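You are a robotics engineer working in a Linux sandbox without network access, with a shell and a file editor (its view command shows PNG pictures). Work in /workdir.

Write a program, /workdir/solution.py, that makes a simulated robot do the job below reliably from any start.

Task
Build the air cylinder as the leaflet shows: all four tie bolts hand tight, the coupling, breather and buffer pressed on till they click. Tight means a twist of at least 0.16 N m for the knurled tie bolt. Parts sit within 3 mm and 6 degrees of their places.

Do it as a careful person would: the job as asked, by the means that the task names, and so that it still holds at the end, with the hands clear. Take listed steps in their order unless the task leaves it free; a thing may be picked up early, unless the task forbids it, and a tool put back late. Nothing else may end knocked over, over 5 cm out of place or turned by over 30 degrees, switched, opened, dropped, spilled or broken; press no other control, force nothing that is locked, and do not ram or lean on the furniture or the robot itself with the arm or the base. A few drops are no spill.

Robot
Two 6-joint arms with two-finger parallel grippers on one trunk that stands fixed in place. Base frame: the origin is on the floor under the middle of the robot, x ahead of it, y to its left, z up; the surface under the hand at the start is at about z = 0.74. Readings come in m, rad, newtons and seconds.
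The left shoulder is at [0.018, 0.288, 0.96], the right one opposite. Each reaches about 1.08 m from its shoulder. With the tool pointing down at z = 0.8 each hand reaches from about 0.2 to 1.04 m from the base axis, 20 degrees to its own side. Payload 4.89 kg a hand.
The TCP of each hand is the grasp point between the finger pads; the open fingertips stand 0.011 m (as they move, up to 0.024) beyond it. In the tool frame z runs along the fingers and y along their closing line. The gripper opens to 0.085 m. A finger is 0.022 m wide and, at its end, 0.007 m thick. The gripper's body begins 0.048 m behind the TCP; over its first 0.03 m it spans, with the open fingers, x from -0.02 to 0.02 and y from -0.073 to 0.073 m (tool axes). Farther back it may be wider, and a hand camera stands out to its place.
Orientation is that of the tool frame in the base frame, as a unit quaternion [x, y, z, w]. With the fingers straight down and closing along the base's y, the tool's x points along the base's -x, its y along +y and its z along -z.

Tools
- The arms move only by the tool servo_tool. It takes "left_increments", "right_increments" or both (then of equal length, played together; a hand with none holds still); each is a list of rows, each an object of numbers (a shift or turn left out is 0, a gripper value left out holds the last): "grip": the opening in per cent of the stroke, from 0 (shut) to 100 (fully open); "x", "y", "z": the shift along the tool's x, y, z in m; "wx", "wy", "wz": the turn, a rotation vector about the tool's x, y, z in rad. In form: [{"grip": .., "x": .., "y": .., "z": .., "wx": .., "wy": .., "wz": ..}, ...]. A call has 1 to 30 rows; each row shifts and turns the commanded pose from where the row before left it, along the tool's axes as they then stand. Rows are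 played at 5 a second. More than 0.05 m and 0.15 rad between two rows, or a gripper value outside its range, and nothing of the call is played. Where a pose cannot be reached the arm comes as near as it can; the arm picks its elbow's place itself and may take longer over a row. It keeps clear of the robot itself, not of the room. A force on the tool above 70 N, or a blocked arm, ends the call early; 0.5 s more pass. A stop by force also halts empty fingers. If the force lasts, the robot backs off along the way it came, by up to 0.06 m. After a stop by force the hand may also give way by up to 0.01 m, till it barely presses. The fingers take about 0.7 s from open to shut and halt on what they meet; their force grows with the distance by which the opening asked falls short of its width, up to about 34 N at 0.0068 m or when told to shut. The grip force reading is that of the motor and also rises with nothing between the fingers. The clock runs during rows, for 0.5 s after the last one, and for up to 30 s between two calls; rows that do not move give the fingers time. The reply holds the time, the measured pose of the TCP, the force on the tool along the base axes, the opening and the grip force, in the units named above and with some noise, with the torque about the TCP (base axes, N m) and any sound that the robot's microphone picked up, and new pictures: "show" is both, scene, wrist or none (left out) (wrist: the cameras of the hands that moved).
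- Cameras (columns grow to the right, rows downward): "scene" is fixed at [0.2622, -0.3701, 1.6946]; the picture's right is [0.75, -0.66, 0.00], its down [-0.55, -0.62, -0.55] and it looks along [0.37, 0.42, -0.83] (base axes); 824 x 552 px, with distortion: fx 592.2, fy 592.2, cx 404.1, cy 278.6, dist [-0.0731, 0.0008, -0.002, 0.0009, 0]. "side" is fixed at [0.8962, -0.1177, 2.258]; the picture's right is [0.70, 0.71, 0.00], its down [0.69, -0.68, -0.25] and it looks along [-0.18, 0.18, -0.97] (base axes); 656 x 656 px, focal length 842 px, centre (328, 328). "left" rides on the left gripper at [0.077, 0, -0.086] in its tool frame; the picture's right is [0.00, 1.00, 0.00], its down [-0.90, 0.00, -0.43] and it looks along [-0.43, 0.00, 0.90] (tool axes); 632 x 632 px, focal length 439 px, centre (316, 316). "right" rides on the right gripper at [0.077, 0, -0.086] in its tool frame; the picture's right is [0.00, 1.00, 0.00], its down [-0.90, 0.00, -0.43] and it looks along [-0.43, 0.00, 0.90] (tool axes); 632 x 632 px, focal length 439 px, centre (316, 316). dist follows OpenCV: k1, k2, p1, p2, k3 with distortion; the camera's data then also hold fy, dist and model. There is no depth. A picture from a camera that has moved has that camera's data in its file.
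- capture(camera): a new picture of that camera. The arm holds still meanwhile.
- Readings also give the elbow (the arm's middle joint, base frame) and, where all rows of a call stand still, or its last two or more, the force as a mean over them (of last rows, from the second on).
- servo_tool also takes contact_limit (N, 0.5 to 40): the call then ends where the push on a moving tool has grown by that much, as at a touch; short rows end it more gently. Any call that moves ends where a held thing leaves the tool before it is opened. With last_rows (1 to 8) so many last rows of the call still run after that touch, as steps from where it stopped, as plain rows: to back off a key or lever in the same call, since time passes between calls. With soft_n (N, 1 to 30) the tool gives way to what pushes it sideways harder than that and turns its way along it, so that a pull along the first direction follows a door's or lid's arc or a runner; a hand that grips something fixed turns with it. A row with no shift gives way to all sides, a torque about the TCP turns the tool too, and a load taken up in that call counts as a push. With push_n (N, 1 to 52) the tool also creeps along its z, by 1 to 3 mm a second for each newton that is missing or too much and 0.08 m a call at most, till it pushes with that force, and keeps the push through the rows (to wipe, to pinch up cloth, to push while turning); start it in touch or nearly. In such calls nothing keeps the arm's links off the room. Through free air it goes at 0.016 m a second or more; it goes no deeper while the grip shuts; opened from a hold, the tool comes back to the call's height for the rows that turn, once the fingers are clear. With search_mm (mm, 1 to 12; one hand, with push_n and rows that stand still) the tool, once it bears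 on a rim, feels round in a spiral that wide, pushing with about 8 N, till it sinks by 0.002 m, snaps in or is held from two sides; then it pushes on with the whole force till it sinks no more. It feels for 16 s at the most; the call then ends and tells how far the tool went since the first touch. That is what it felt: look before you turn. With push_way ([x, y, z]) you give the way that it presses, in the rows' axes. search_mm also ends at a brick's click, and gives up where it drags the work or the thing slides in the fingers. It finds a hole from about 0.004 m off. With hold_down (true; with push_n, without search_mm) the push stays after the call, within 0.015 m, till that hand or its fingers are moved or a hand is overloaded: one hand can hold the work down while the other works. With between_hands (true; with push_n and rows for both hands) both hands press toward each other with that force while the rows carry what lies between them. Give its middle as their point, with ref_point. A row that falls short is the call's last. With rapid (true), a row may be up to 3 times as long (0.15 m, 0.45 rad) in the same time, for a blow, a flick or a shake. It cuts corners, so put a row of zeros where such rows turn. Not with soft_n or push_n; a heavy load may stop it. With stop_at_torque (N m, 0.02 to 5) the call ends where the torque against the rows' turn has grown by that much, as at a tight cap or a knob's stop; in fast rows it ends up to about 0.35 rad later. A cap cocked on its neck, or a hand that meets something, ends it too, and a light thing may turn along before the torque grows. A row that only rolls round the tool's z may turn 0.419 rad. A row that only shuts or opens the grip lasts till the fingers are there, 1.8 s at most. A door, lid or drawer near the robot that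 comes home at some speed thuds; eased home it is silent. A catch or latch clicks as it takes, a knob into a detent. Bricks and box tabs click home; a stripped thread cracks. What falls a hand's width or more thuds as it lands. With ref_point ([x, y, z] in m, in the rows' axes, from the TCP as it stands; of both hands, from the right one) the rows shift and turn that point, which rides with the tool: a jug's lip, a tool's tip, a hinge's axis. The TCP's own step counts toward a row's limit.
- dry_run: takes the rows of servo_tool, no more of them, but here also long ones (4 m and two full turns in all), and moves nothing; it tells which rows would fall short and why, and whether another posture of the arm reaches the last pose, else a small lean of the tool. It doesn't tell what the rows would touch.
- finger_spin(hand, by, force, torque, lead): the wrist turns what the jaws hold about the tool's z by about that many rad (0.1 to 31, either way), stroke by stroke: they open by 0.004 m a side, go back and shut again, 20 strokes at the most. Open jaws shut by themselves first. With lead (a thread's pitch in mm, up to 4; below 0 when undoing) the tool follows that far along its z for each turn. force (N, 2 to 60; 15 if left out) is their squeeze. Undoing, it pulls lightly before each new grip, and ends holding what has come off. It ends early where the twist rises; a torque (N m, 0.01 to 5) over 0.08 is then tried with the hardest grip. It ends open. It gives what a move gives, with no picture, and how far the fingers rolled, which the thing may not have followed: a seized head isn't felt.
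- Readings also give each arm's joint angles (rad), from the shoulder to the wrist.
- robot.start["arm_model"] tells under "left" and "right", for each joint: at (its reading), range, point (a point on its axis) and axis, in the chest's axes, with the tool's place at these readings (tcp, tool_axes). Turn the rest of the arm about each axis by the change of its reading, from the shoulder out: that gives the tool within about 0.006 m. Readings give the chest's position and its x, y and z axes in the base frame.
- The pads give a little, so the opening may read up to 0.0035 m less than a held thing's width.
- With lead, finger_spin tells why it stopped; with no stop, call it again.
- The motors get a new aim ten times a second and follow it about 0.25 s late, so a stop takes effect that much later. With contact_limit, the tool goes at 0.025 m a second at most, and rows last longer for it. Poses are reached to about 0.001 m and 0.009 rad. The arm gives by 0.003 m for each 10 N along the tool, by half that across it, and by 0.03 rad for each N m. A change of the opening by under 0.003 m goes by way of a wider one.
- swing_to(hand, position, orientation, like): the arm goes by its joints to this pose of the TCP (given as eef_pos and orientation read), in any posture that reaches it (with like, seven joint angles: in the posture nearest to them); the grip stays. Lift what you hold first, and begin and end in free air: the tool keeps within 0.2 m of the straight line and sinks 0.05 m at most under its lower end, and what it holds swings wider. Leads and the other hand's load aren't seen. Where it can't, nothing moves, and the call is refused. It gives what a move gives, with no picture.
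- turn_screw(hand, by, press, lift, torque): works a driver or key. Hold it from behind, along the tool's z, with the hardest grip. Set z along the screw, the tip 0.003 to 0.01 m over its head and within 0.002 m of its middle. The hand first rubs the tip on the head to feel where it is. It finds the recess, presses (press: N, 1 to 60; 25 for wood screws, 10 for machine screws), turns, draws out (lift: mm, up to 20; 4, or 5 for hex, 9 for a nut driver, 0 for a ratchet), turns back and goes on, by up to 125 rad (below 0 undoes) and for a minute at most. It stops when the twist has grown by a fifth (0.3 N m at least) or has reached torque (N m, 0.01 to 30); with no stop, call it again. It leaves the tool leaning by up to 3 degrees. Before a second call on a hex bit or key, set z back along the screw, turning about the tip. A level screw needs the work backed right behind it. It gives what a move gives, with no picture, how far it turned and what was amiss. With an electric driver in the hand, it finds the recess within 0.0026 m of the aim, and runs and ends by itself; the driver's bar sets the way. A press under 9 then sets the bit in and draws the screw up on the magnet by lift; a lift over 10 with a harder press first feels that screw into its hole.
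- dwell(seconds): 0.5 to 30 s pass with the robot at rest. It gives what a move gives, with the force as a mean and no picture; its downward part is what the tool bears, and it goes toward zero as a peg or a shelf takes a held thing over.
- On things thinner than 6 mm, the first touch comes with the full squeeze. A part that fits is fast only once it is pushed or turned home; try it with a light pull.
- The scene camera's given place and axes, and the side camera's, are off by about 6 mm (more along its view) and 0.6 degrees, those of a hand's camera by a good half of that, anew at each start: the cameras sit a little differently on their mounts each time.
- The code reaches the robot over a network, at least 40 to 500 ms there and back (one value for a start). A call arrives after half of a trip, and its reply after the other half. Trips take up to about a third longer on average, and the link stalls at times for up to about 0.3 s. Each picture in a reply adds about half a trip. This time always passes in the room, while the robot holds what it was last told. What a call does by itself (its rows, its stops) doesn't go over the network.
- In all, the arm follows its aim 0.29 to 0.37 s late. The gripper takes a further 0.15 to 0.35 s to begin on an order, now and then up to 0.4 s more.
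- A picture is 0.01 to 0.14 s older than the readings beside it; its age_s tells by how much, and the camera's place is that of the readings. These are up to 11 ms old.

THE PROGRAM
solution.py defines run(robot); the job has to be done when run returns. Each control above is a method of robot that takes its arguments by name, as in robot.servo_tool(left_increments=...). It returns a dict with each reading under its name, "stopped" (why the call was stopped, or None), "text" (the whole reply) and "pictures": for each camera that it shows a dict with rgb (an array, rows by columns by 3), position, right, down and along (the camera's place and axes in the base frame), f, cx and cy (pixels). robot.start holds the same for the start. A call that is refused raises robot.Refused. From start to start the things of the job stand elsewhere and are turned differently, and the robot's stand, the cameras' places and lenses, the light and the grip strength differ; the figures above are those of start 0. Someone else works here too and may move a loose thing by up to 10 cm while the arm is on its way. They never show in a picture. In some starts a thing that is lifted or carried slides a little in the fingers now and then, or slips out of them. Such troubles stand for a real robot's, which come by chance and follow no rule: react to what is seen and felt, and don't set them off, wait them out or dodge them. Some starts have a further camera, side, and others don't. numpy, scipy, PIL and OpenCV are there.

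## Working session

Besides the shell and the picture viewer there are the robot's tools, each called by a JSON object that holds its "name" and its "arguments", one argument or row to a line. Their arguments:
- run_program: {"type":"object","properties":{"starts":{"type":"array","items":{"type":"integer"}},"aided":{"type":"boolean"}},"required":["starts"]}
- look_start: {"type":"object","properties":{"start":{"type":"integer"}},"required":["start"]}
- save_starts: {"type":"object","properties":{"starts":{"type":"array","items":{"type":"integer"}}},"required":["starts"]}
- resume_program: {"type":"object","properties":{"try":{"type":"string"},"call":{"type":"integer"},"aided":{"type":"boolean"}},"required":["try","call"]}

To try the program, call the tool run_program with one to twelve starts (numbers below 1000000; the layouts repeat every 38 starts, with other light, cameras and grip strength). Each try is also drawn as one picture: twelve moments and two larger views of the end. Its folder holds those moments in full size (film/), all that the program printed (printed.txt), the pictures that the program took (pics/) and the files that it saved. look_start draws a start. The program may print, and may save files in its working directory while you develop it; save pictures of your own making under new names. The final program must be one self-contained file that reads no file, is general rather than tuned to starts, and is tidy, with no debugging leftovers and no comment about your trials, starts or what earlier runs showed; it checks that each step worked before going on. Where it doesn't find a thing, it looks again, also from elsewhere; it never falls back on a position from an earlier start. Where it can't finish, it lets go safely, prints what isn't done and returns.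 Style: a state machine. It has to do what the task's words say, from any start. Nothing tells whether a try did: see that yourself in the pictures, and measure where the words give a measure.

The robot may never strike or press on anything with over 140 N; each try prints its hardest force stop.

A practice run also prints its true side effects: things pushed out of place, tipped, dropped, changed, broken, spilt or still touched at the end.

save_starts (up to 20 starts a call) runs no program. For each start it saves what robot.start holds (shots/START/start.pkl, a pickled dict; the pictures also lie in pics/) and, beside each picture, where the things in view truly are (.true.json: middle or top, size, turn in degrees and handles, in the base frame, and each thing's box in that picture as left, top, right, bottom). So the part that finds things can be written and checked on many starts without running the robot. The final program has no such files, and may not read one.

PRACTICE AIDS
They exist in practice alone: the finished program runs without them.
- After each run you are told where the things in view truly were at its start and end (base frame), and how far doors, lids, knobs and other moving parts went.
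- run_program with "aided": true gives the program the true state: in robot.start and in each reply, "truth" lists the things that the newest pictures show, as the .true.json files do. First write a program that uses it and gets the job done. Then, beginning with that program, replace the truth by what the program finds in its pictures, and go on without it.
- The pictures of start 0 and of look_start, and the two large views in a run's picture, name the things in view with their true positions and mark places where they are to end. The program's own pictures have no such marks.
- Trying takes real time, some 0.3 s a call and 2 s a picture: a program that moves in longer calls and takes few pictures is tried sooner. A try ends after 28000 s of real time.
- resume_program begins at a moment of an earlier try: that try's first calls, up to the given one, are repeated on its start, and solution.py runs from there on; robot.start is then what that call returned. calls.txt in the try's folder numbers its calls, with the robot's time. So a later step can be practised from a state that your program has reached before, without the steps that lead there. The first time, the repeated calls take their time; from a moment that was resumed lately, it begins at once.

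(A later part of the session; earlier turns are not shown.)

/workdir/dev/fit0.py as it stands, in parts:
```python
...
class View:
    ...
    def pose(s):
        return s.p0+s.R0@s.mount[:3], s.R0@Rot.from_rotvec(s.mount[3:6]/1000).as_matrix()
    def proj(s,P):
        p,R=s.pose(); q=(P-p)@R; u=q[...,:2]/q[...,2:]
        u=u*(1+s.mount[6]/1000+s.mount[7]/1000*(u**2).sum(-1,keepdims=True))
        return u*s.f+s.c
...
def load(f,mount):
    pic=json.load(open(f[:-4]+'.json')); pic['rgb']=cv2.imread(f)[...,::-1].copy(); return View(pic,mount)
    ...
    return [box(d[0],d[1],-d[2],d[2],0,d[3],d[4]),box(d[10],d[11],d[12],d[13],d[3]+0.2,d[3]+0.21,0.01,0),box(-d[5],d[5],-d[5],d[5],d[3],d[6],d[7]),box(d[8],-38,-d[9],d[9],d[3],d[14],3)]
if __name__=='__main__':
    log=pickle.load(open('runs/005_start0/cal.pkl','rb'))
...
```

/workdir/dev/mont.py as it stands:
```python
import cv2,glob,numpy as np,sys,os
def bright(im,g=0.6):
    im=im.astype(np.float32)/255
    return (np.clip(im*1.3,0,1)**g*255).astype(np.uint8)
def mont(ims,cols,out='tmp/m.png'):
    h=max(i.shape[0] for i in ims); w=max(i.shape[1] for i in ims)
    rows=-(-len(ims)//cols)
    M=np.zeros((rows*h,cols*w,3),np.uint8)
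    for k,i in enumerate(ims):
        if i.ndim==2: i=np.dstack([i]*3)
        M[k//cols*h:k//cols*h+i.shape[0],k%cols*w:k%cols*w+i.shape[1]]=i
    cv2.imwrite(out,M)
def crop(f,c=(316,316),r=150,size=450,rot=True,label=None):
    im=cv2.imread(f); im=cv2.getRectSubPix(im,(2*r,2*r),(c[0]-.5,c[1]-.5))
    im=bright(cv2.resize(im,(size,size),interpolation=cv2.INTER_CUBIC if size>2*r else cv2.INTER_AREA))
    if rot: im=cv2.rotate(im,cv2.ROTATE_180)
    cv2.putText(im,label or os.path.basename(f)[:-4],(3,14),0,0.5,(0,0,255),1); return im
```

```bash
cd /workdir; cat > dev/fit2.py <<'E'
from fit0 import *
from xlib import ik
np.set_printoptions(suppress=True,precision=2,linewidth=200)
log=pickle.load(open('runs/005_start0/cal.pkl','rb'))
a=np.arcsin(0.4305); C=np.array([[0,1,0],[-np.cos(a),0,-np.sin(a)],[-np.sin(a),0,np.cos(a)]]).T
def f(h,l):
    p=l['pictures'][h]; R=Rot.from_quat(l[h+'_orientation']).as_matrix()
    v=View(p,np.zeros(8)); Rt=v.R0@C.T
    d=v.p0-np.array(l[h+'_eef_pos'])*1000
    print(h,Rt.T@d,d-Rt@[77,0,-86],Rot.from_matrix(Rt@R.T).as_rotvec()*1000,l['chest position'],p['age_s'])
for h,l in log: f(h,l)
for i in range(6):
    s=pickle.load(open(f'shots/{i}/start.pkl','rb'))
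    f('left',s); f('right',s)
E
python3 dev/fit2.py
```

```text
left [ 76.2    0.09 -86.31] [0.8  0.09 0.31] [-0.08 -0.79 -1.03] [-0.0, -0.0001, 0.96] 0.047
left [ 76.28  -0.   -85.98] [ 0.66 -0.    0.28] [1.55 0.78 0.44] [-0.0, -0.0001, 0.96] 0.051
left [ 76.28  -0.09 -86.08] [ 0.72 -0.09  0.08] [ 0.56 -0.49 -0.23] [-0.0, -0.0001, 0.96] 0.032
left [ 76.74  -0.5  -86.57] [0.54 0.12 0.57] [ 0.7   0.43 -0.61] [-0.0, -0.0001, 0.96] 0.021
left [ 77.55  -0.45 -86.02] [ 0.67 -0.09  0.21] [ 0.49 -0.6  -1.54] [-0.0, -0.0001, 0.96] 0.035
left [ 76.13  -0.   -85.85] [0.88 0.01 0.08] [ 0.76  0.78 -0.93] [-0.0, -0.0001, 0.96] 0.018
left [ 76.62   0.77 -86.19] [ 0.84 -0.16  0.18] [ 2.43 -0.41 -0.07] [-0.0, -0.0001, 0.96] 0.03
left [ 77.07   0.54 -86.29] [ 0.39 -0.39  0.29] [ 1.07 -0.57  1.18] [-0.0, -0.0001, 0.96] 0.047
left [ 76.12  -0.07 -85.86] [ 0.89 -0.07  0.08] [-0.4  -0.1  -0.24] [-0.0, -0.0001, 0.96] 0.028
right [ 77.43   0.03 -85.76] [-0.43  0.03 -0.24] [ 0.48 -0.78 -0.55] [-0.0, -0.0001, 0.96] 0.049
right [ 77.4    0.22 -85.63] [-0.22  0.22 -0.5 ] [0.51 0.53 0.25] [-0.0, -0.0001, 0.96] 0.053
right [ 77.32   0.24 -85.58] [-0.32  0.23 -0.42] [ 2.25  1.02 -0.19] [-0.0, -0.0001, 0.96] 0.024
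right [ 76.76   0.45 -85.88] [-0.37  0.35 -0.12] [ 0.49 -0.23 -1.25] [-0.0, -0.0001, 0.96] 0.036
right [ 76.45   0.01 -85.57] [-0.25  0.27 -0.6 ] [ 1.15 -0.58 -0.57] [-0.0, -0.0001, 0.96] 0.023
right [ 77.59   0.38 -85.7 ] [-0.49  0.38 -0.44] [ 0.11 -0.8   0.49] [-0.0, -0.0001, 0.96] 0.027
right [ 77.4   -0.51 -85.45] [-0.6   0.25 -0.55] [1.71 0.49 0.32] [-0.0, -0.0001, 0.96] 0.048
right [ 76.38  -0.41 -85.71] [-0.63 -0.08 -0.49] [ 1.35 -0.66 -0.38] [-0.0, -0.0001, 0.96] 0.022
right [ 77.31   0.34 -85.46] [-0.17  0.34 -0.6 ] [ 0.49 -1.23  1.11] [-0.0, -0.0001, 0.96] 0.049
left [ 76.37   0.02 -86.42] [0.63 0.01 0.42] [ 0.66 -0.31 -0.55] [-0.0, -0.0001, 0.96] 0.047
right [ 77.04   0.26 -85.76] [-0.03  0.26 -0.24] [ 0.72 -0.76 -0.39] [-0.0, -0.0001, 0.96] 0.029
left [ 76.29   0.81 -86.3 ] [0.71 0.81 0.3 ] [-0.09 -1.29  0.24] [-0.0001, -0.0, 0.9599] 0.045
right [ 76.97  -0.55 -85.52] [ 0.03 -0.55 -0.48] [ 0.31 -1.56  0.28] [-0.0001, -0.0, 0.9599] 0.019
left [ 76.45   0.62 -85.96] [ 0.55  0.63 -0.04] [-0.08  0.54  1.72] [0.0001, 0.0, 0.9601] 0.079
right [ 77.27  -0.24 -85.34] [-0.27 -0.24 -0.66] [0.21 0.77 1.89] [0.0001, 0.0, 0.9601] 0.092
left [ 76.81  -0.46 -86.29] [ 0.19 -0.46  0.29] [-0.59  0.09 -0.13] [0.0001, 0.0, 0.9601] 0.043
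right [ 76.8    0.61 -85.8 ] [ 0.2   0.61 -0.2 ] [-0.5  -0.04 -0.59] [0.0001, 0.0, 0.9601] 0.02
left [ 77.14  -0.77 -86.36] [-0.14 -0.77  0.37] [-0.89  0.45 -1.2 ] [0.0002, 0.0001, 0.96] 0.048
right [ 76.69   0.2  -85.5 ] [ 0.31  0.19 -0.5 ] [ 0.31  0.71 -1.15] [0.0002, 0.0001, 0.96] 0.022
left [ 77.33  -0.25 -86.18] [-0.33 -0.25  0.18] [0.52 0.32 0.02] [-0.0001, 0.0001, 0.96] 0.029
right [ 77.2    0.16 -85.1 ] [-0.2   0.16 -0.9 ] [ 0.59 -0.04  0.13] [-0.0001, 0.0001, 0.96] 0.047
```

```bash
cd /workdir; cat > dev/prof.py <<'E'
from fit0 import *
def side(f,xy,z0,z1,w,s=12,zt=742):
    v=load(f,np.load('tmp/mount_%s.npy'%('left' if 'left' in f else 'right')))
    p,R=v.pose(); d=np.r_[np.array(xy)-p[:2],0]; d/=np.linalg.norm(d); e=np.array([d[1],-d[0],0])
    X,Z=np.meshgrid(np.arange(-w*s,w*s)/s,np.arange(z1*s,z0*s,-1)/s)
    P=np.r_[xy,zt]+X[...,None]*e+Z[...,None]*[0,0,1]
    u=v.proj(P).astype(np.float32); im=bright(cv2.remap(v.rgb[...,::-1].copy(),u[...,0],u[...,1],cv2.INTER_CUBIC))
    o=im.copy()
    for z in range(int(np.ceil(z0/5))*5,z1,5):
        cv2.line(o,(0,(z1-z)*s),(2*w*s,(z1-z)*s),(255,0,0),1); cv2.putText(im,str(z),(0,(z1-z)*s),0,0.4,(0,0,255))
    for x in range(-(w//5)*5,w,5): cv2.line(o,((x+w)*s,0),((x+w)*s,9999),(255,0,0),1)
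    return cv2.addWeighted(im,.75,o,.25,0)
if __name__=='__main__':
  d='runs/004_start0/pics/'
  mont([side(d+'054_right.png',(671,-51),-5,45,15),side(d+'050_right.png',(650,-378),-5,45,15),side(d+'046_right.png',(807,-263),95,145,15),side(d+'054_right.png',(894,-43),-10,40,15),side(d+'054_right.png',(766,-88),-10,40,15),
  side(d+'066_left.png',(671,462),-10,40,15),side(d+'069_left.png',(641,288),-15,40,25,7),side(d+'066_left.png',(817,457),-15,45,30,6),side(d+'048_right.png',(692,-249),0,45,18,10),side(d+'066_left.png',(671,383),-5,55,18,10)],5)
E
python3 dev/prof.py
```

```text
(no output)
```

View /workdir/tmp/m.png

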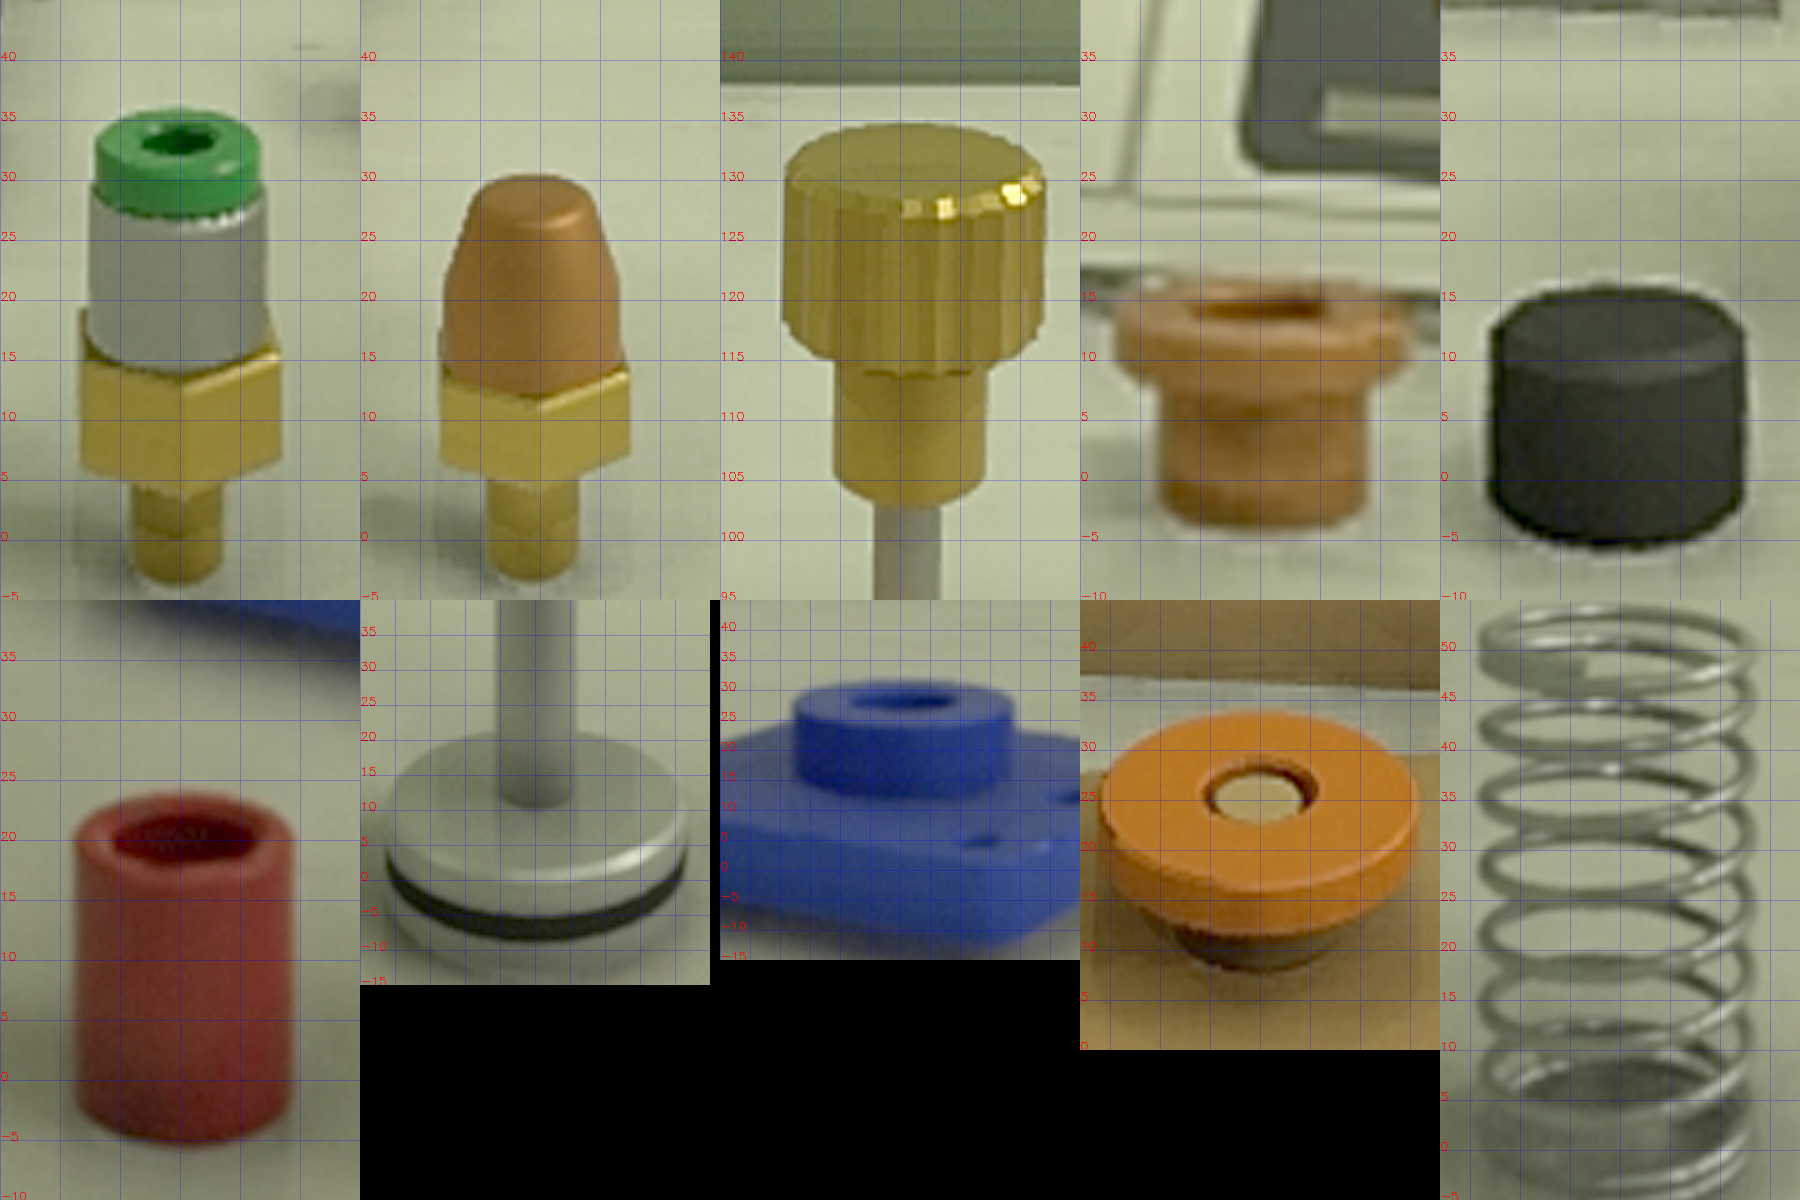

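```bash
cd /workdir; cat > dev/ylib.py <<'E'
import numpy as np, cv2, json, pickle
from scipy.spatial.transform import Rotation as Rot
np.set_printoptions(suppress=True,precision=1,linewidth=200)
DOWN = np.diag([-1.0, 1.0, -1.0]); UP=np.array([0,0,1.])
def rz(a): return Rot.from_rotvec([0,0,np.radians(a)]).as_matrix()
def ry(a): return Rot.from_rotvec([0,np.radians(a),0]).as_matrix()
def att(az,tilt=0): return rz(az)@ry(-tilt)@DOWN
CAM=np.array([77,0,-86.]); AL=np.array([-0.431,0,0.902])
LOG=open('log.txt','w',buffering=1)
def log(*a): print(*a,file=LOG)
def tip(g): return np.interp(g,[0,10,21,35,51,70,85],[24,24.2,24.1,23.2,20.8,16,11])
class A:
    def __init__(s,robot,h):
        s.r=robot; s.h=h; s.take(robot.start); s.p,s.R=s.mp.copy(),s.mR.copy()
    def take(s,l,tag=None):
        h=s.h; s.l=l; s.mp=np.array(l[h+'_eef_pos'])*1000; s.mR=Rot.from_quat(l[h+'_orientation']).as_matrix()
        s.F=np.array(l[h+'_wrist_force']); s.gap=l[h+'_finger_gap']*1000
        s.extra=[x[:230] for x in l['text'].split('\n') if not x.startswith(('left_','right_','chest','t:')) and 'allow a turn' not in x]
        if tag or s.extra: log(' ',h[0],tag,l['t'],s.mp,'F',s.F,'Tz',l[h+'_wrist_torque'][2],'gap %.1f'%s.gap,l[h+'_finger_force'],s.extra or '',[k for k in l if k not in s.r.start] or '')
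        return l
    def servo(s,rows,tag=None,**k): return s.take(s.r.servo_tool(**{s.h+'_increments':rows},**k),tag)
    def go(s,p,R=None,grip=None,step=40,ease=True,tag=None,**k):
        p=np.array(p,float); R=s.R if R is None else R
        w=Rot.from_matrix(s.R.T@R).as_rotvec(); L=max(np.linalg.norm(p-s.p),np.linalg.norm(w)*300,1e-6)
        tail=[]
        if ease and step>4:
            for d in (0.5,0.5,1,1,2,4,10):
                if sum(tail)+d<L: tail.insert(0,d)
        n=int(np.ceil((L-sum(tail))/step)); ds=np.array([(L-sum(tail))/n]*n+tail)/L
        rows=[];a=0
        for d in ds:
            Ri=s.R@Rot.from_rotvec(w*a).as_matrix(); a+=d
            rows.append(dict(zip(('x','y','z','wx','wy','wz'),map(float,[*(Ri.T@(p-s.p)*d/1000),*(w*d)]))))
        if grip is not None: rows[0]['grip']=grip/0.85
        show=k.pop('show','none')
        for i in range(0,len(rows),30): s.servo(rows[i:i+30],tag,**k,show=show if i+30>=len(rows) else 'none')
        s.R=R
        if s.l['stopped'] or 'out of reach' in s.l['text']: s.p=s.mp.copy()
        else: s.p=p+(s.mp-p)*(0.6 if L>100 else 0.1)*(np.linalg.norm(s.F)<3)
        if Rot.from_matrix(R.T@s.mR).magnitude()>0.02: s.R=s.mR
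    def grip(s,g,**k): s.servo([{'grip':g/0.85},{},{}],'grip',**k)
    def push(s,n,rows=8,**k):
        s.servo([{}]*rows,'push %s %s'%(n,k),push_n=n,push_way=list(map(float,s.R.T@-UP)),**k); s.p=s.mp.copy()
    def look(s,t,d,el,az,**k):
        R=att(az,64.5-el); s.go(np.array(t)-R@AL*d-R@CAM,R,**k)
SHOTS=[]
def shot(robot,cam,tag,name=None):
    r=robot.capture(camera=cam); SHOTS.append((tag,cam,r['pictures'][cam],r.get('truth')))
    pickle.dump(SHOTS,open('shots.pkl','wb'))
    T=r.get('truth') or []
    if isinstance(T,dict): T=T.get('things',T)
    out=[t for t in T if name and name in t['name']]
    for t in out: log('   truth',tag,t['name'],t['centre'],t['foot_top_z'],'yaw',t['yaw'],'tilt',t['tilt'])
    return out
E
cat dev/ylib.py > solution.py; cat >> solution.py <<'E'
def run(robot):
    L,R=A(robot,'left'),A(robot,'right')
    log(type(robot.start['truth']),str(robot.start['truth'])[:200])
    C=np.array([805.,50])
    def park(a): a.go([a.p[0],a.p[1],max(a.p[2],960)]); a.go([560,400 if a is L else -400,1000],DOWN,grip=85)
    def job(a,name,xy,foot,hold,w,txy,seat,enter,az0,az1,push=0,drop=None):
        log('==',name); o=L if a is R else R
        park(o)
        dz=hold+tip(w)
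        a.go([*xy,960],att(az0),grip=min(85,w+22)); a.go([*xy,foot+dz+45]); shot(robot,a.h,name+'_over',name)
        a.go([*xy,foot+dz],step=10,tag='at'); shot(robot,a.h,name+'_at'); a.grip(0)
        a.go([*xy,foot+dz+40],step=10); shot(robot,a.h,name+'_lift',name)
        z=max(880,enter+20)+dz
        a.go([*xy,z]); a.go([*txy,z],att(az1)); a.go([*txy,enter+dz+5],step=20,tag='hover')
        o.look([*C,830],260,22,50 if o is R else -50)
        shot(robot,a.h,name+'_hover',name); shot(robot,o.h,name+'_obs')
        a.go([*txy,(drop or seat-2)+dz],step=3,contact_limit=5,tag='down; seat tcp %.1f'%(seat+dz))
        if a.mp[2]>(drop or seat)+dz+2.5 and not push:
            shot(robot,o.h,name+'_stuck',name); a.push(8,search_mm=3)
            a.go([*a.p[:2],(drop or seat-2)+dz],step=3,contact_limit=5,tag='down2')
        if push:
            shot(robot,o.h,name+'_touch',name)
            for n in (8,16,24,32):
                a.push(n)
                if 'click' in a.l['text']: break
        a.grip(w+8); a.go(a.p+[0,0,70],step=15); shot(robot,a.h,name+'_done',name); shot(robot,o.h,name+'_doneobs')
        a.go([*a.p[:2],max(960,a.p[2])])
    job(R,'ring',(692,-249),764,-0.0,32,C,771,776,0,40)
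    job(R,'coupling',(671,-51),740,19,15,C+[-53,0],758,766,0,40,push=1)
    job(L,'barrel',(652,37),740,60,50,C,766,776,-30,-40)
    job(L,'piston',(641,288),740,92,12,C,776,851,0,-40)
    job(L,'tube',(671,462),740,10,19,C,790,892,-20,-40,drop=843)
    job(L,'spring',(675,383),740,38,30,C,790,892,-20,-40,drop=816)
    job(L,'head',(817,457),740,19.5,36,C,847,892,26,-40)
    job(R,'bush',(894,-43),740,12.5,25,C,865,892,20,40)
E
```

```text
(no output)
```

{"name": "run_program", "arguments": {
  "starts": [0],
  "aided": true
}}

```text
start 0: the program ran to its end; ended at 407 s after 184 calls; force stops 0; side effects: none; picture: runs/007_start0/film.png
truly, at the start (base frame, m): cushion ring middle [0.692, -0.249, 0.766], turned -84.0 degrees; cylinder barrel middle [0.652, 0.037, 0.782], turned -165.0 degrees; piston middle [0.641, 0.288, 0.798], turned -4.0 degrees; stop tube middle [0.671, 0.462, 0.751], turned 80.0 degrees; return spring middle [0.675, 0.383, 0.767], turned 155.0 degrees; cylinder head middle [0.817, 0.457, 0.755], turned -24.0 degrees; rod bush middle [0.894, -0.043, 0.748], turned 3.0 degrees; knurled tie bolt middle [0.816, -0.161, 0.81], turned -96.0 degrees; knurled tie bolt middle [0.813, -0.211, 0.81], turned -96.0 degrees; knurled tie bolt middle [0.807, -0.263, 0.81], turned -96.0 degrees; knurled tie bolt middle [0.802, -0.311, 0.81], turned -96.0 degrees; inlet coupling middle [0.671, -0.051, 0.758], turned 125.0 degrees; breather middle [0.65, -0.378, 0.755], turned 5.0 degrees; rod buffer middle [0.766, -0.088, 0.748], turned -147.0 degrees; fittings board middle [0.689, -0.224, 0.754], turned -84.0 degrees; bolt stand middle [0.809, -0.237, 0.765], turned -96.0 degrees
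truly, at the end (base frame, m): cushion ring middle [0.805, 0.049, 0.774], turned -45.0 degrees; cylinder barrel middle [0.805, 0.049, 0.808], turned -173.0 degrees; piston middle [0.805, 0.049, 0.835], turned -47.0 degrees; stop tube middle [0.805, 0.049, 0.802], turned 50.0 degrees; return spring middle [0.805, 0.046, 0.818], turned 132.0 degrees; cylinder head middle [0.824, 0.351, 0.755], turned -43.0 degrees; rod bush middle [0.805, 0.049, 0.841], turned 21.0 degrees; knurled tie bolt middle [0.816, -0.161, 0.81], turned -96.0 degrees; knurled tie bolt middle [0.813, -0.211, 0.81], turned -96.0 degrees; knurled tie bolt middle [0.807, -0.263, 0.81], turned -96.0 degrees; knurled tie bolt middle [0.802, -0.311, 0.81], turned -96.0 degrees; inlet coupling middle [0.751, 0.05, 0.773], turned 160.0 degrees; breather middle [0.65, -0.378, 0.755], turned 5.0 degrees; rod buffer middle [0.766, -0.088, 0.748], turned -147.0 degrees; cylinder base middle [0.8, 0.05, 0.758], turned -90.0 degrees; leaflet middle [1.083, 0.042, 0.873], turned -107.0 degrees
```

```bash
cd /workdir; d=$(ls -d runs/* | tail -1); cut -c1-330 $d/log.txt | sed 's/the force on the tool changed by as much as was asked; the commanded pose now lies on the row.s line, as far along as the tool got/CONTACT/'
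```

```text
<class 'list'> [{'name': 'cushion ring', 'centre': [0.692, -0.249, 0.766], 'size': [0.032, 0.032, 0.005], 'yaw': -84.0, 'tilt': 0, 'foot_top_z': [0.764, 0.769]}, {'name': 'cylinder barrel', 'centre': [0.652, 0.037, 
== ring
   truth ring_over cushion ring [0.692, -0.249, 0.766] [0.764, 0.769] yaw -84.0 tilt 0
   truth ring_over return spring [0.675, 0.383, 0.767] [0.74, 0.793] yaw 155.0 tilt 0
  r at 13.8 [ 692.2 -248.6  786.9] F [0.3 0.4 0.5] Tz -0.01 gap 54.4 0.0  ["right joints allow a turn about the tool's z of"]
  r grip 16.2 [ 692.9 -247.7  786. ] F [-0.2 -0.1 -0.8] Tz -0.04 gap 31.8 34.1  ['left_mean force', 'right_mean force', "right joints allow a turn about the tool's z of"]
   truth ring_lift cushion ring [0.691, -0.248, 0.808] [0.804, 0.812] yaw -85.0 tilt 4
   truth ring_lift return spring [0.675, 0.383, 0.767] [0.74, 0.793] yaw 155.0 tilt 0
  r hover 29.1 [805.7  49.8 804.7] F [-0.4 -0.6 -0.6] Tz 0.0 gap 31.8 33.6  ["right joints allow a turn about the tool's z of"]
   truth ring_hover cushion ring [0.805, 0.049, 0.787] [0.783, 0.79] yaw -45.0 tilt 4
   truth ring_hover return spring [0.675, 0.383, 0.767] [0.74, 0.793] yaw 155.0 tilt 0
  r down; seat tcp 794.4 35.8 [805.7  50.7 795.3] F [-0.1 -0.7  0.6] Tz 0.01 gap 31.8 34.0 ["stopped in row 5 (right hand): CONTACT"] ["right joints allow a turn about the tool's z of", 'stopped in row 5 (ri
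  r grip 37.5 [805.7  50.7 795.3] F [ 0.1 -0.3 -0.5] Tz 0.0 gap 40.3 0.1  ['left_mean force', 'right_mean force', "right joints allow a turn about the tool's z of"]
   truth ring_done cushion ring [0.805, 0.05, 0.775] [0.772, 0.777] yaw -45.0 tilt 0
   truth ring_done return spring [0.675, 0.383, 0.767] [0.74, 0.793] yaw 155.0 tilt 0
== coupling
   truth coupling_over inlet coupling [0.671, -0.051, 0.758] [0.74, 0.776] yaw 125.0 tilt 0
  r at 59.7 [671.5 -50.6 782.3] F [-0.5  0.9 -0.2] Tz 0.0 gap 37.4 0.0  ["right joints allow a turn about the tool's z of"]
  r grip 62.2 [671.4 -50.6 783.3] F [-0.7  0.1  2.8] Tz 0.01 gap 14.7 34.1  ['left_mean force', 'right_mean force', "right joints allow a turn about the tool's z of"]
   truth coupling_lift inlet coupling [0.672, -0.051, 0.798] [0.779, 0.816] yaw 120.0 tilt 1
  r hover 74.8 [752.1  49.2 814.6] F [ 0.  -0.6 -0.3] Tz -0.01 gap 14.7 33.8  ["right joints allow a turn about the tool's z of"]
   truth coupling_hover inlet coupling [0.752, 0.05, 0.789] [0.771, 0.807] yaw 160.0 tilt 0
  r down; seat tcp 801.2 81.2 [751.8  49.1 807.2] F [-2.4  1.5 -0.7] Tz 0.0 gap 14.7 33.7 ["stopped in row 4 (right hand): CONTACT"] ["right joints allow a turn about the tool's z of", 'stopped in row 4 (rig
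   truth coupling_touch inlet coupling [0.752, 0.05, 0.782] [0.764, 0.8] yaw 160.0 tilt 1
  r push 8 {} 84.0 [752.1  49.6 803.4] F [-5.9 -0.8  6.3] Tz -0.02 gap 14.7 33.5  ['left_mean force', 'right_mean force', "right joints allow a turn about the tool's z of"]
  r push 16 {} 86.5 [751.7  49.8 798.4] F [-9.2 -2.2 16.5] Tz -0.01 gap 14.7 33.9 ['heard: snap'] ['left_mean force', 'right_mean force', "right joints allow a turn about the tool's z of", 'heard']
  r push 24 {} 88.9 [751.7  49.8 798.4] F [-10.6  -4.3  24.4] Tz 0.0 gap 14.7 33.2  ['left_mean force', 'right_mean force', "right joints allow a turn about the tool's z of"]
  r push 32 {} 91.4 [751.7  49.9 798.3] F [-12.4  -4.6  31.5] Tz -0.02 gap 14.7 33.9  ['left_mean force', 'right_mean force', "right joints allow a turn about the tool's z of"]
  r grip 94.1 [751.6  49.8 798.4] F [0.3 0.3 0.5] Tz 0.0 gap 22.7 0.0  ['left_mean force', 'right_mean force', "right joints allow a turn about the tool's z of"]
   truth coupling_done inlet coupling [0.751, 0.05, 0.773] [0.755, 0.791] yaw 160.0 tilt 1
== barrel
   truth barrel_over cylinder barrel [0.652, 0.037, 0.782] [0.74, 0.825] yaw -165.0 tilt 0
  l at 116.0 [652.2  36.1 820.9] F [ 0.8 -0.3 -0.3] Tz 0.02 gap 72.5 0.0  ["left joints allow a turn about the tool's z of"]
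  l grip 118.9 [652.2  36.1 821.1] F [-0.3  0.3  0.7] Tz 0.02 gap 50.0 33.6  ['left_mean force', 'right_mean force', "left joints allow a turn about the tool's z of"]
   truth barrel_lift cylinder barrel [0.652, 0.037, 0.823] [0.78, 0.865] yaw -165.0 tilt 0
  l hover 131.5 [806.6  49.7 861.6] F [ 0.3 -0.4 -0.1] Tz 0.03 gap 50.0 33.2  ["left joints allow a turn about the tool's z of"]
   truth barrel_hover cylinder barrel [0.806, 0.05, 0.823] [0.78, 0.866] yaw -175.0 tilt 0
  l down; seat tcp 847.0 138.7 [805.9  49.1 847.1] F [-0.6  0.7  3.9] Tz 0.0 gap 50.0 33.7  ["left joints allow a turn about the tool's z of"]
  l grip 140.9 [805.9  49.2 847.2] F [ 0.1  0.6 -0.5] Tz -0.02 gap 58.5 0.1  ['left_mean force', 'right_mean force', "left joints allow a turn about the tool's z of"]
   truth barrel_done cylinder barrel [0.806, 0.049, 0.808] [0.766, 0.851] yaw -175.0 tilt 0
== piston
   truth piston_over piston [0.641, 0.288, 0.798] [0.74, 0.856] yaw -4.0 tilt 0
  l at 163.4 [641.6 288.6 856.4] F [-0.2 -0.1  0.3] Tz 0.02 gap 33.6 0.0  ["left joints allow a turn about the tool's z of"]
  l grip 165.6 [641.6 288.6 856.4] F [-0.2 -0.4 -0.5] Tz 0.01 gap 12.1 33.5  ['left_mean force', 'right_mean force', "left joints allow a turn about the tool's z of"]
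   truth piston_lift piston [0.642, 0.287, 0.838] [0.78, 0.897] yaw -4.0 tilt 0
  l hover 177.9 [805.4  51.1 972.6] F [ 0.3  0.  -0.7] Tz 0.0 gap 12.1 33.8  ["left joints allow a turn about the tool's z of"]
   truth piston_hover piston [0.805, 0.051, 0.914] [0.856, 0.973] yaw -47.0 tilt 0
  l down; seat tcp 892.2 189.4 [805.8  49.7 893.4] F [-1.1  0.3  0.2] Tz 0.07 gap 12.1 34.1  ["left joints allow a turn about the tool's z of"]
  l grip 191.3 [805.9  49.7 892.3] F [-0.5 -0.3  0.6] Tz -0.01 gap 20.0 0.0  ['left_mean force', 'right_mean force', "left joints allow a turn about the tool's z of"]
   truth piston_done piston [0.806, 0.05, 0.835] [0.777, 0.893] yaw -47.0 tilt 0
== tube
   truth tube_over stop tube [0.671, 0.462, 0.751] [0.74, 0.762] yaw 80.0 tilt 0
  l at 213.7 [671.3 461.2 774.2] F [-0.3 -0.2 -0.7] Tz 0.01 gap 41.1 0.0  ["left joints allow a turn about the tool's z of"]
  l grip 216.2 [671.2 461.  773.4] F [ 0.3 -0.1  0.3] Tz -0.03 gap 18.8 33.8  ['left_mean force', 'right_mean force', "left joints allow a turn about the tool's z of"]
   truth tube_lift stop tube [0.672, 0.461, 0.791] [0.78, 0.802] yaw 80.0 tilt 0
  l hover 229.1 [805.2  50.  932.2] F [-0.4 -0.2 -0.4] Tz -0.01 gap 18.8 34.0  ["left joints allow a turn about the tool's z of"]
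   truth tube_hover stop tube [0.805, 0.05, 0.91] [0.899, 0.921] yaw 60.0 tilt 0
  l down; seat tcp 824.1 238.8 [804.7  49.1 879.3] F [ 0.7 -0.5  0.3] Tz -0.01 gap 18.8 33.5  ["left joints allow a turn about the tool's z of"]
  l grip 240.7 [804.8  49.1 879.4] F [0.8 0.2 0.5] Tz 0.03 gap 26.6 0.0  ['left_mean force', 'right_mean force', "left joints allow a turn about the tool's z of"]
   truth tube_done stop tube [0.805, 0.05, 0.802] [0.791, 0.813] yaw 50.0 tilt 0
== spring
   truth spring_over return spring [0.675, 0.383, 0.767] [0.74, 0.793] yaw 155.0 tilt 0
  l at 263.7 [676.3 381.6 801.7] F [-0.2 -0.2  0. ] Tz 0.01 gap 51.9 0.0  ["left joints allow a turn about the tool's z of"]
  l grip 266.0 [676.3 381.6 801.9] F [-0.3 -1.5  0.7] Tz 0.0 gap 29.5 33.8  ['left_mean force', 'right_mean force', "left joints allow a turn about the tool's z of"]
   truth spring_lift return spring [0.674, 0.382, 0.807] [0.78, 0.834] yaw 155.0 tilt 0
  l hover 278.4 [806.2  50.2 961.3] F [ 0.  -0.6  0. ] Tz 0.0 gap 29.5 33.5  ["left joints allow a turn about the tool's z of"]
   truth spring_hover return spring [0.804, 0.052, 0.926] [0.899, 0.952] yaw 135.0 tilt 0
  l down; seat tcp 851.5 290.0 [804.9  50.9 878.3] F [-0.7  0.4  0.5] Tz -0.03 gap 29.5 33.6  ["left joints allow a turn about the tool's z of"]
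  l grip 291.8 [804.9  50.8 878.2] F [0.1 0.2 0.3] Tz 0.04 gap 38.4 0.0  ['left_mean force', 'right_mean force', "left joints allow a turn about the tool's z of"]
   truth spring_done return spring [0.806, 0.048, 0.818] [0.791, 0.844] yaw 132.0 tilt 0
== head
   truth head_over cylinder head [0.817, 0.457, 0.755] [0.74, 0.77] yaw -24.0 tilt 0
  l at 315.2 [816.3 455.5 782.2] F [ 0.2 -0.6 -0.2] Tz 0.02 gap 58.6 0.1  ["left joints allow a turn about the tool's z of"]
  l grip 317.7 [816.3 455.4 782.4] F [-0.3 -0.6  0.2] Tz -0.02 gap 38.2 33.7  ['left_mean force', 'right_mean force', "left joints allow a turn about the tool's z of"]
   truth head_lift cylinder head [0.818, 0.456, 0.794] [0.779, 0.809] yaw -24.0 tilt 0
  l None 326.1 [807.5 211.2 955.9] F [-0.2  1.2 -1.6] Tz 0.01 gap 0.0 26.7 ['heard: thud', 'stopped in row 8 (left hand): the held thing left the tool; the commanded pose is now the measured one'] ["left joints allow a turn about the tool's z of", 'heard', 'stopped in row 8 (left hand)']
  l hover 330.0 [806.   50.8 940.5] F [0.2 0.1 0.2] Tz 0.02 gap 0.0 25.6  ["left joints allow a turn about the tool's z of"]
   truth head_hover cylinder head [0.824, 0.351, 0.755] [0.74, 0.77] yaw -43.0 tilt 0
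  l down; seat tcp 889.5 338.1 [804.3  50.3 916.8] F [-0.3 -0.4  1.6] Tz -0.03 gap 0.0 26.1 ["stopped in row 11 (left hand): CONTACT"] ["left joints allow a turn about the tool's z of", 'stopped in row 11 (l
   truth head_stuck cylinder head [0.824, 0.351, 0.755] [0.74, 0.77] yaw -43.0 tilt 0
  l push 8 {'search_mm': 3} 356.0 [802.9  48.7 916.9] F [1.6 1.8 8.1] Tz -0.02 gap 0.0 25.8 ['the left tool went since the first touch: [-0.0017, -0.0015, 0.0001]'] ['left_mean force', 'right_mean force', "left joints allow a turn about the tool's z of", 'the left tool went since the first touch']
  l down2 357.4 [802.2  48.7 916.7] F [0.5 1.4 1.2] Tz 0.02 gap 0.0 26.1 ["stopped in row 3 (left hand): CONTACT"] ["left joints allow a turn about the tool's z of", 'stopped in row 3 (left hand)']
  l grip 359.5 [801.4  48.  916.5] F [ 0.4  0.  -0.2] Tz 0.0 gap 44.4 0.1  ['left_mean force', 'right_mean force', "left joints allow a turn about the tool's z of"]
   truth head_done cylinder head [0.824, 0.351, 0.755] [0.74, 0.77] yaw -43.0 tilt 0
== bush
  r None 372.7 [881.1 -41.9 958.6] F [0.3 0.2 0.5] Tz 0.03 gap 47.2 0.1 ['right hand out of reach, approached as far as the arm can: row 8 (row 8: joint 3 at its end (1 is at the shoulder); short by 0.006 m and 0.035 rad)'] ['right hand out of reach, approached as far as the arm can', "right joints allow a turn about the tool's 
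   truth bush_over rod bush [0.894, -0.043, 0.748] [0.74, 0.757] yaw 3.0 tilt 0
  r at 378.9 [894.2 -43.1 776.3] F [ 0.1 -0.2  1.1] Tz 0.0 gap 47.2 0.1  ["right joints allow a turn about the tool's z of"]
  r grip 381.9 [894.2 -42.9 776.5] F [ 0.1  0.1 -0.1] Tz 0.0 gap 24.7 33.6  ['left_mean force', 'right_mean force', "right joints allow a turn about the tool's z of"]
   truth bush_lift rod bush [0.894, -0.043, 0.789] [0.78, 0.797] yaw 3.0 tilt 0
  r None 387.1 [890.2 -44.7 939. ] F [ 0.8  0.2 -0.1] Tz 0.01 gap 24.7 33.7 ['right hand out of reach, approached as far as the arm can: row 5 (row 5: joint 3 at its end (1 is at the shoulder); short by 0.006 m and 0.0 rad)'] ['right hand out of reach, approached as far as the arm can', "right joints allow a turn about the tool'
  r hover 392.2 [805.2  50.9 933. ] F [-0.6  0.  -0.6] Tz 0.0 gap 24.7 34.2  ["right joints allow a turn about the tool's z of"]
   truth bush_hover rod bush [0.804, 0.05, 0.905] [0.896, 0.914] yaw 21.0 tilt 2
  r down; seat tcp 901.3 400.1 [805.6  50.6 898.6] F [ 0.6  0.  -0.4] Tz 0.03 gap 24.7 33.8  ["right joints allow a turn about the tool's z of"]
  r grip 401.8 [805.6  50.6 898.8] F [-0.3  0.7  0.1] Tz 0.02 gap 33.3 0.1  ['left_mean force', 'right_mean force', "right joints allow a turn about the tool's z of"]
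   truth bush_done rod bush [0.805, 0.049, 0.841] [0.832, 0.85] yaw 21.0 tilt 1
```

```bash
cd /workdir; sed -i "s/,\[k for k in l if k not in s.r.start\] or '')/)/" dev/ylib.py; sed -i "s/if name and name in t\['name'\]/if name and t['name'].split()[-1]==name/" dev/ylib.py; cat > dev/sh.py <<'E'
from mont import *
import pickle
def show(run,tags,cols=4,size=480):
    S={s[0]:s for s in pickle.load(open(run+'/shots.pkl','rb'))}
    ims=[]
    for t in tags:
        t,c,r=(t,(316,316),316) if isinstance(t,str) else t
        im=cv2.getRectSubPix(S[t][2]['rgb'][...,::-1].copy(),(2*r,2*r),(c[0]-.5,c[1]-.5))
        im=cv2.rotate(bright(cv2.resize(im,(size,size),interpolation=cv2.INTER_CUBIC if size>2*r else cv2.INTER_AREA)),cv2.ROTATE_180); cv2.putText(im,t,(3,14),0,0.5,(0,0,255),1); ims.append(im)
    mont(ims,cols)
E
python3 -c "
import sys; sys.path.insert(0,'dev')
from sh import *
c=((316,370),130)
show('runs/007_start0',[('ring_hover',*c),'ring_obs',('coupling_hover',*c),('coupling_doneobs',(380,220),50),'barrel_hover','piston_hover','piston_obs',('tube_hover',*c),'tube_obs',('spring_hover',*c),('spring_doneobs',(316,316),130),'head_lift'])"
```

```text
(no output)
```

View /workdir/tmp/m.png

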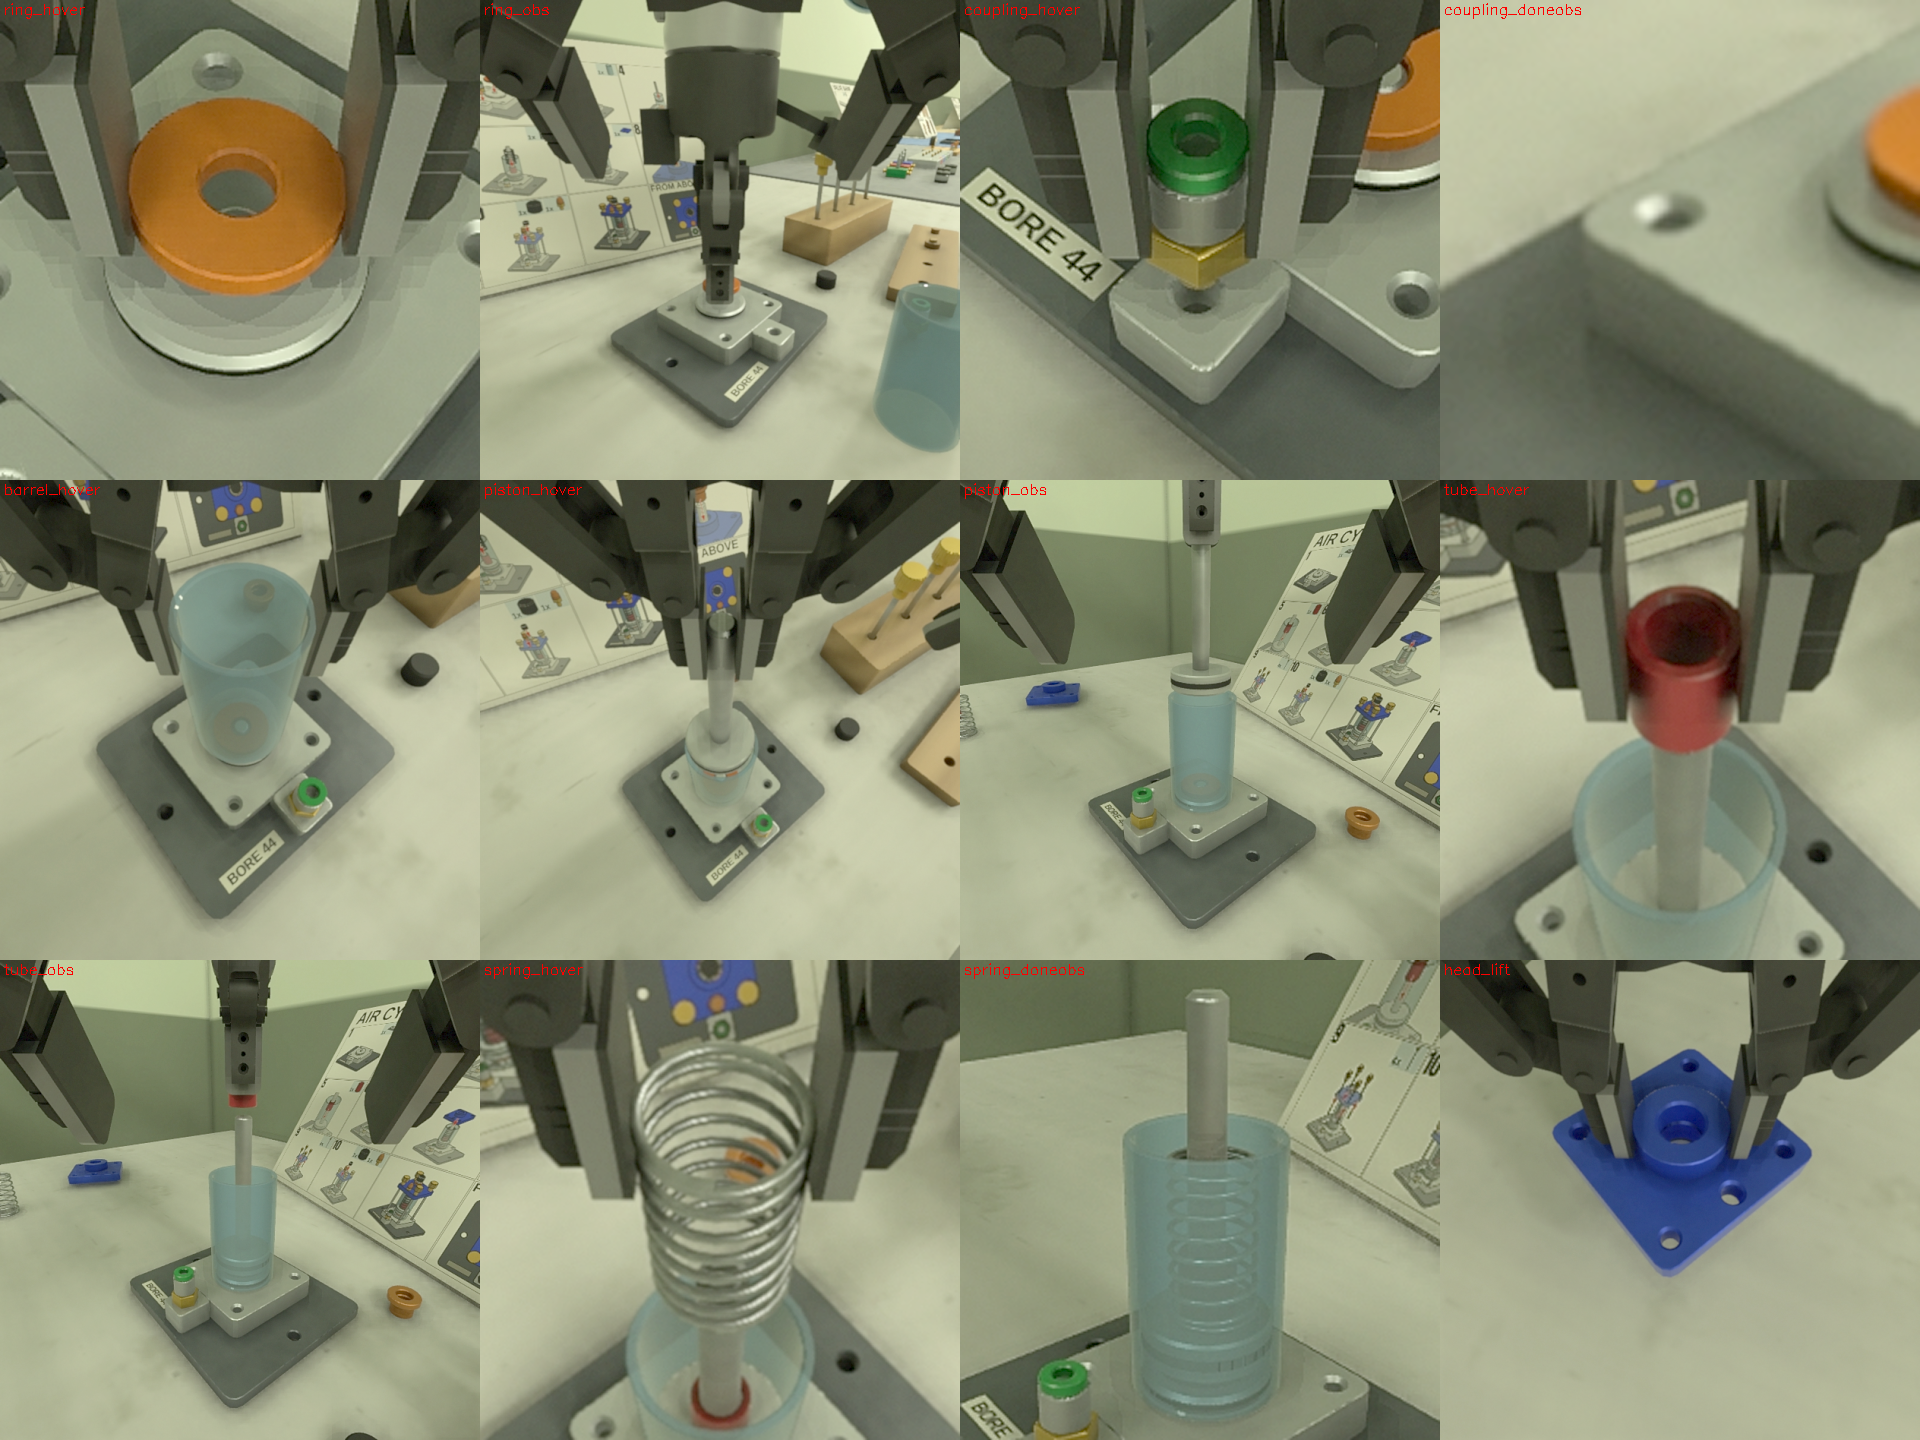

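```bash
cd /workdir; awk '$2>294 && $2<320' runs/007_start0/calls.txt; cat > dev/exp1.py <<'E'
def setup(robot):
    global L,R,C,job,park
    L,R=A(robot,'left'),A(robot,'right')
    C=np.array([805.,50])
    def park(a): a.go([a.p[0],a.p[1],max(a.p[2],960)]); a.go([560,400 if a is L else -400,1000],DOWN,grip=85)
    def job(a,name,xy,foot,hold,w,txy,seat,enter,az0,az1,push=0,drop=None,tilt=0,op=8,v=20):
        log('==',name); o=L if a is R else R
        park(o)
        off=np.array([0,0,hold])-att(az0,tilt)[:,2]*tip(w); o2=rz(az1-az0)@off
        a.go([*xy,920]+off,att(az0,tilt),grip=min(85,w+22)); a.go([*xy,foot+45]+off); shot(robot,a.h,name+'_over',name)
        a.go([*xy,foot]+off,step=10,tag='at'); a.grip(0)
        a.go([*xy,foot+40]+off,step=10); shot(robot,a.h,name+'_lift',name)
        z=max(900,enter+20)
        a.go([*xy,z]+off,step=v); a.go([*txy,z]+o2,att(az1,tilt),step=v)
        if a.gap<2: raise SystemExit
        a.go([*txy,enter+5]+o2,step=20,tag='hover')
        o.look([*C,850],260,22,50 if o is R else -50)
        shot(robot,a.h,name+'_hover',name); shot(robot,o.h,name+'_obs')
        a.go([*txy,(drop or seat-2)]+o2,step=3,contact_limit=5,tag='down; seat tcp %.1f'%(seat+o2[2]))
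        if a.mp[2]>(drop or seat)+o2[2]+2.5 and not push:
            shot(robot,o.h,name+'_stuck',name); a.push(8,search_mm=3)
            a.go([*a.p[:2],(drop or seat-2)+o2[2]],step=3,contact_limit=5,tag='down2')
        if push:
            shot(robot,o.h,name+'_touch',name)
            for n in (6,10,14,18,24,32):
                a.push(n)
                if 'heard' in a.l['text']: break
        a.grip(w+op); a.go(a.p+[0,0,50],step=15); shot(robot,a.h,name+'_done',name); shot(robot,o.h,name+'_doneobs')
        a.go([*a.p[:2],max(960,a.p[2])])
E
cat dev/ylib.py dev/exp1.py > solution.py; cat >> solution.py <<'E'
def run(robot):
    setup(robot)
    try:
        job(L,'head',(817,457),740,19.5,36,C,847,892,26,-40,v=12)
        job(R,'bush',(894,-43),740,14,25,C,865,892,20,40,tilt=8)
    except SystemExit: shot(robot,'scene','x','head')
E
```

```text
134 294.9 s servo_tool
135 295.1 s capture
136 295.6 s capture
137 298.0 s servo_tool
138 300.5 s servo_tool
139 304.7 s servo_tool
140 309.0 s servo_tool
141 311.9 s servo_tool
142 312.1 s capture
143 315.2 s servo_tool
144 315.4 s capture
145 317.7 s servo_tool
```

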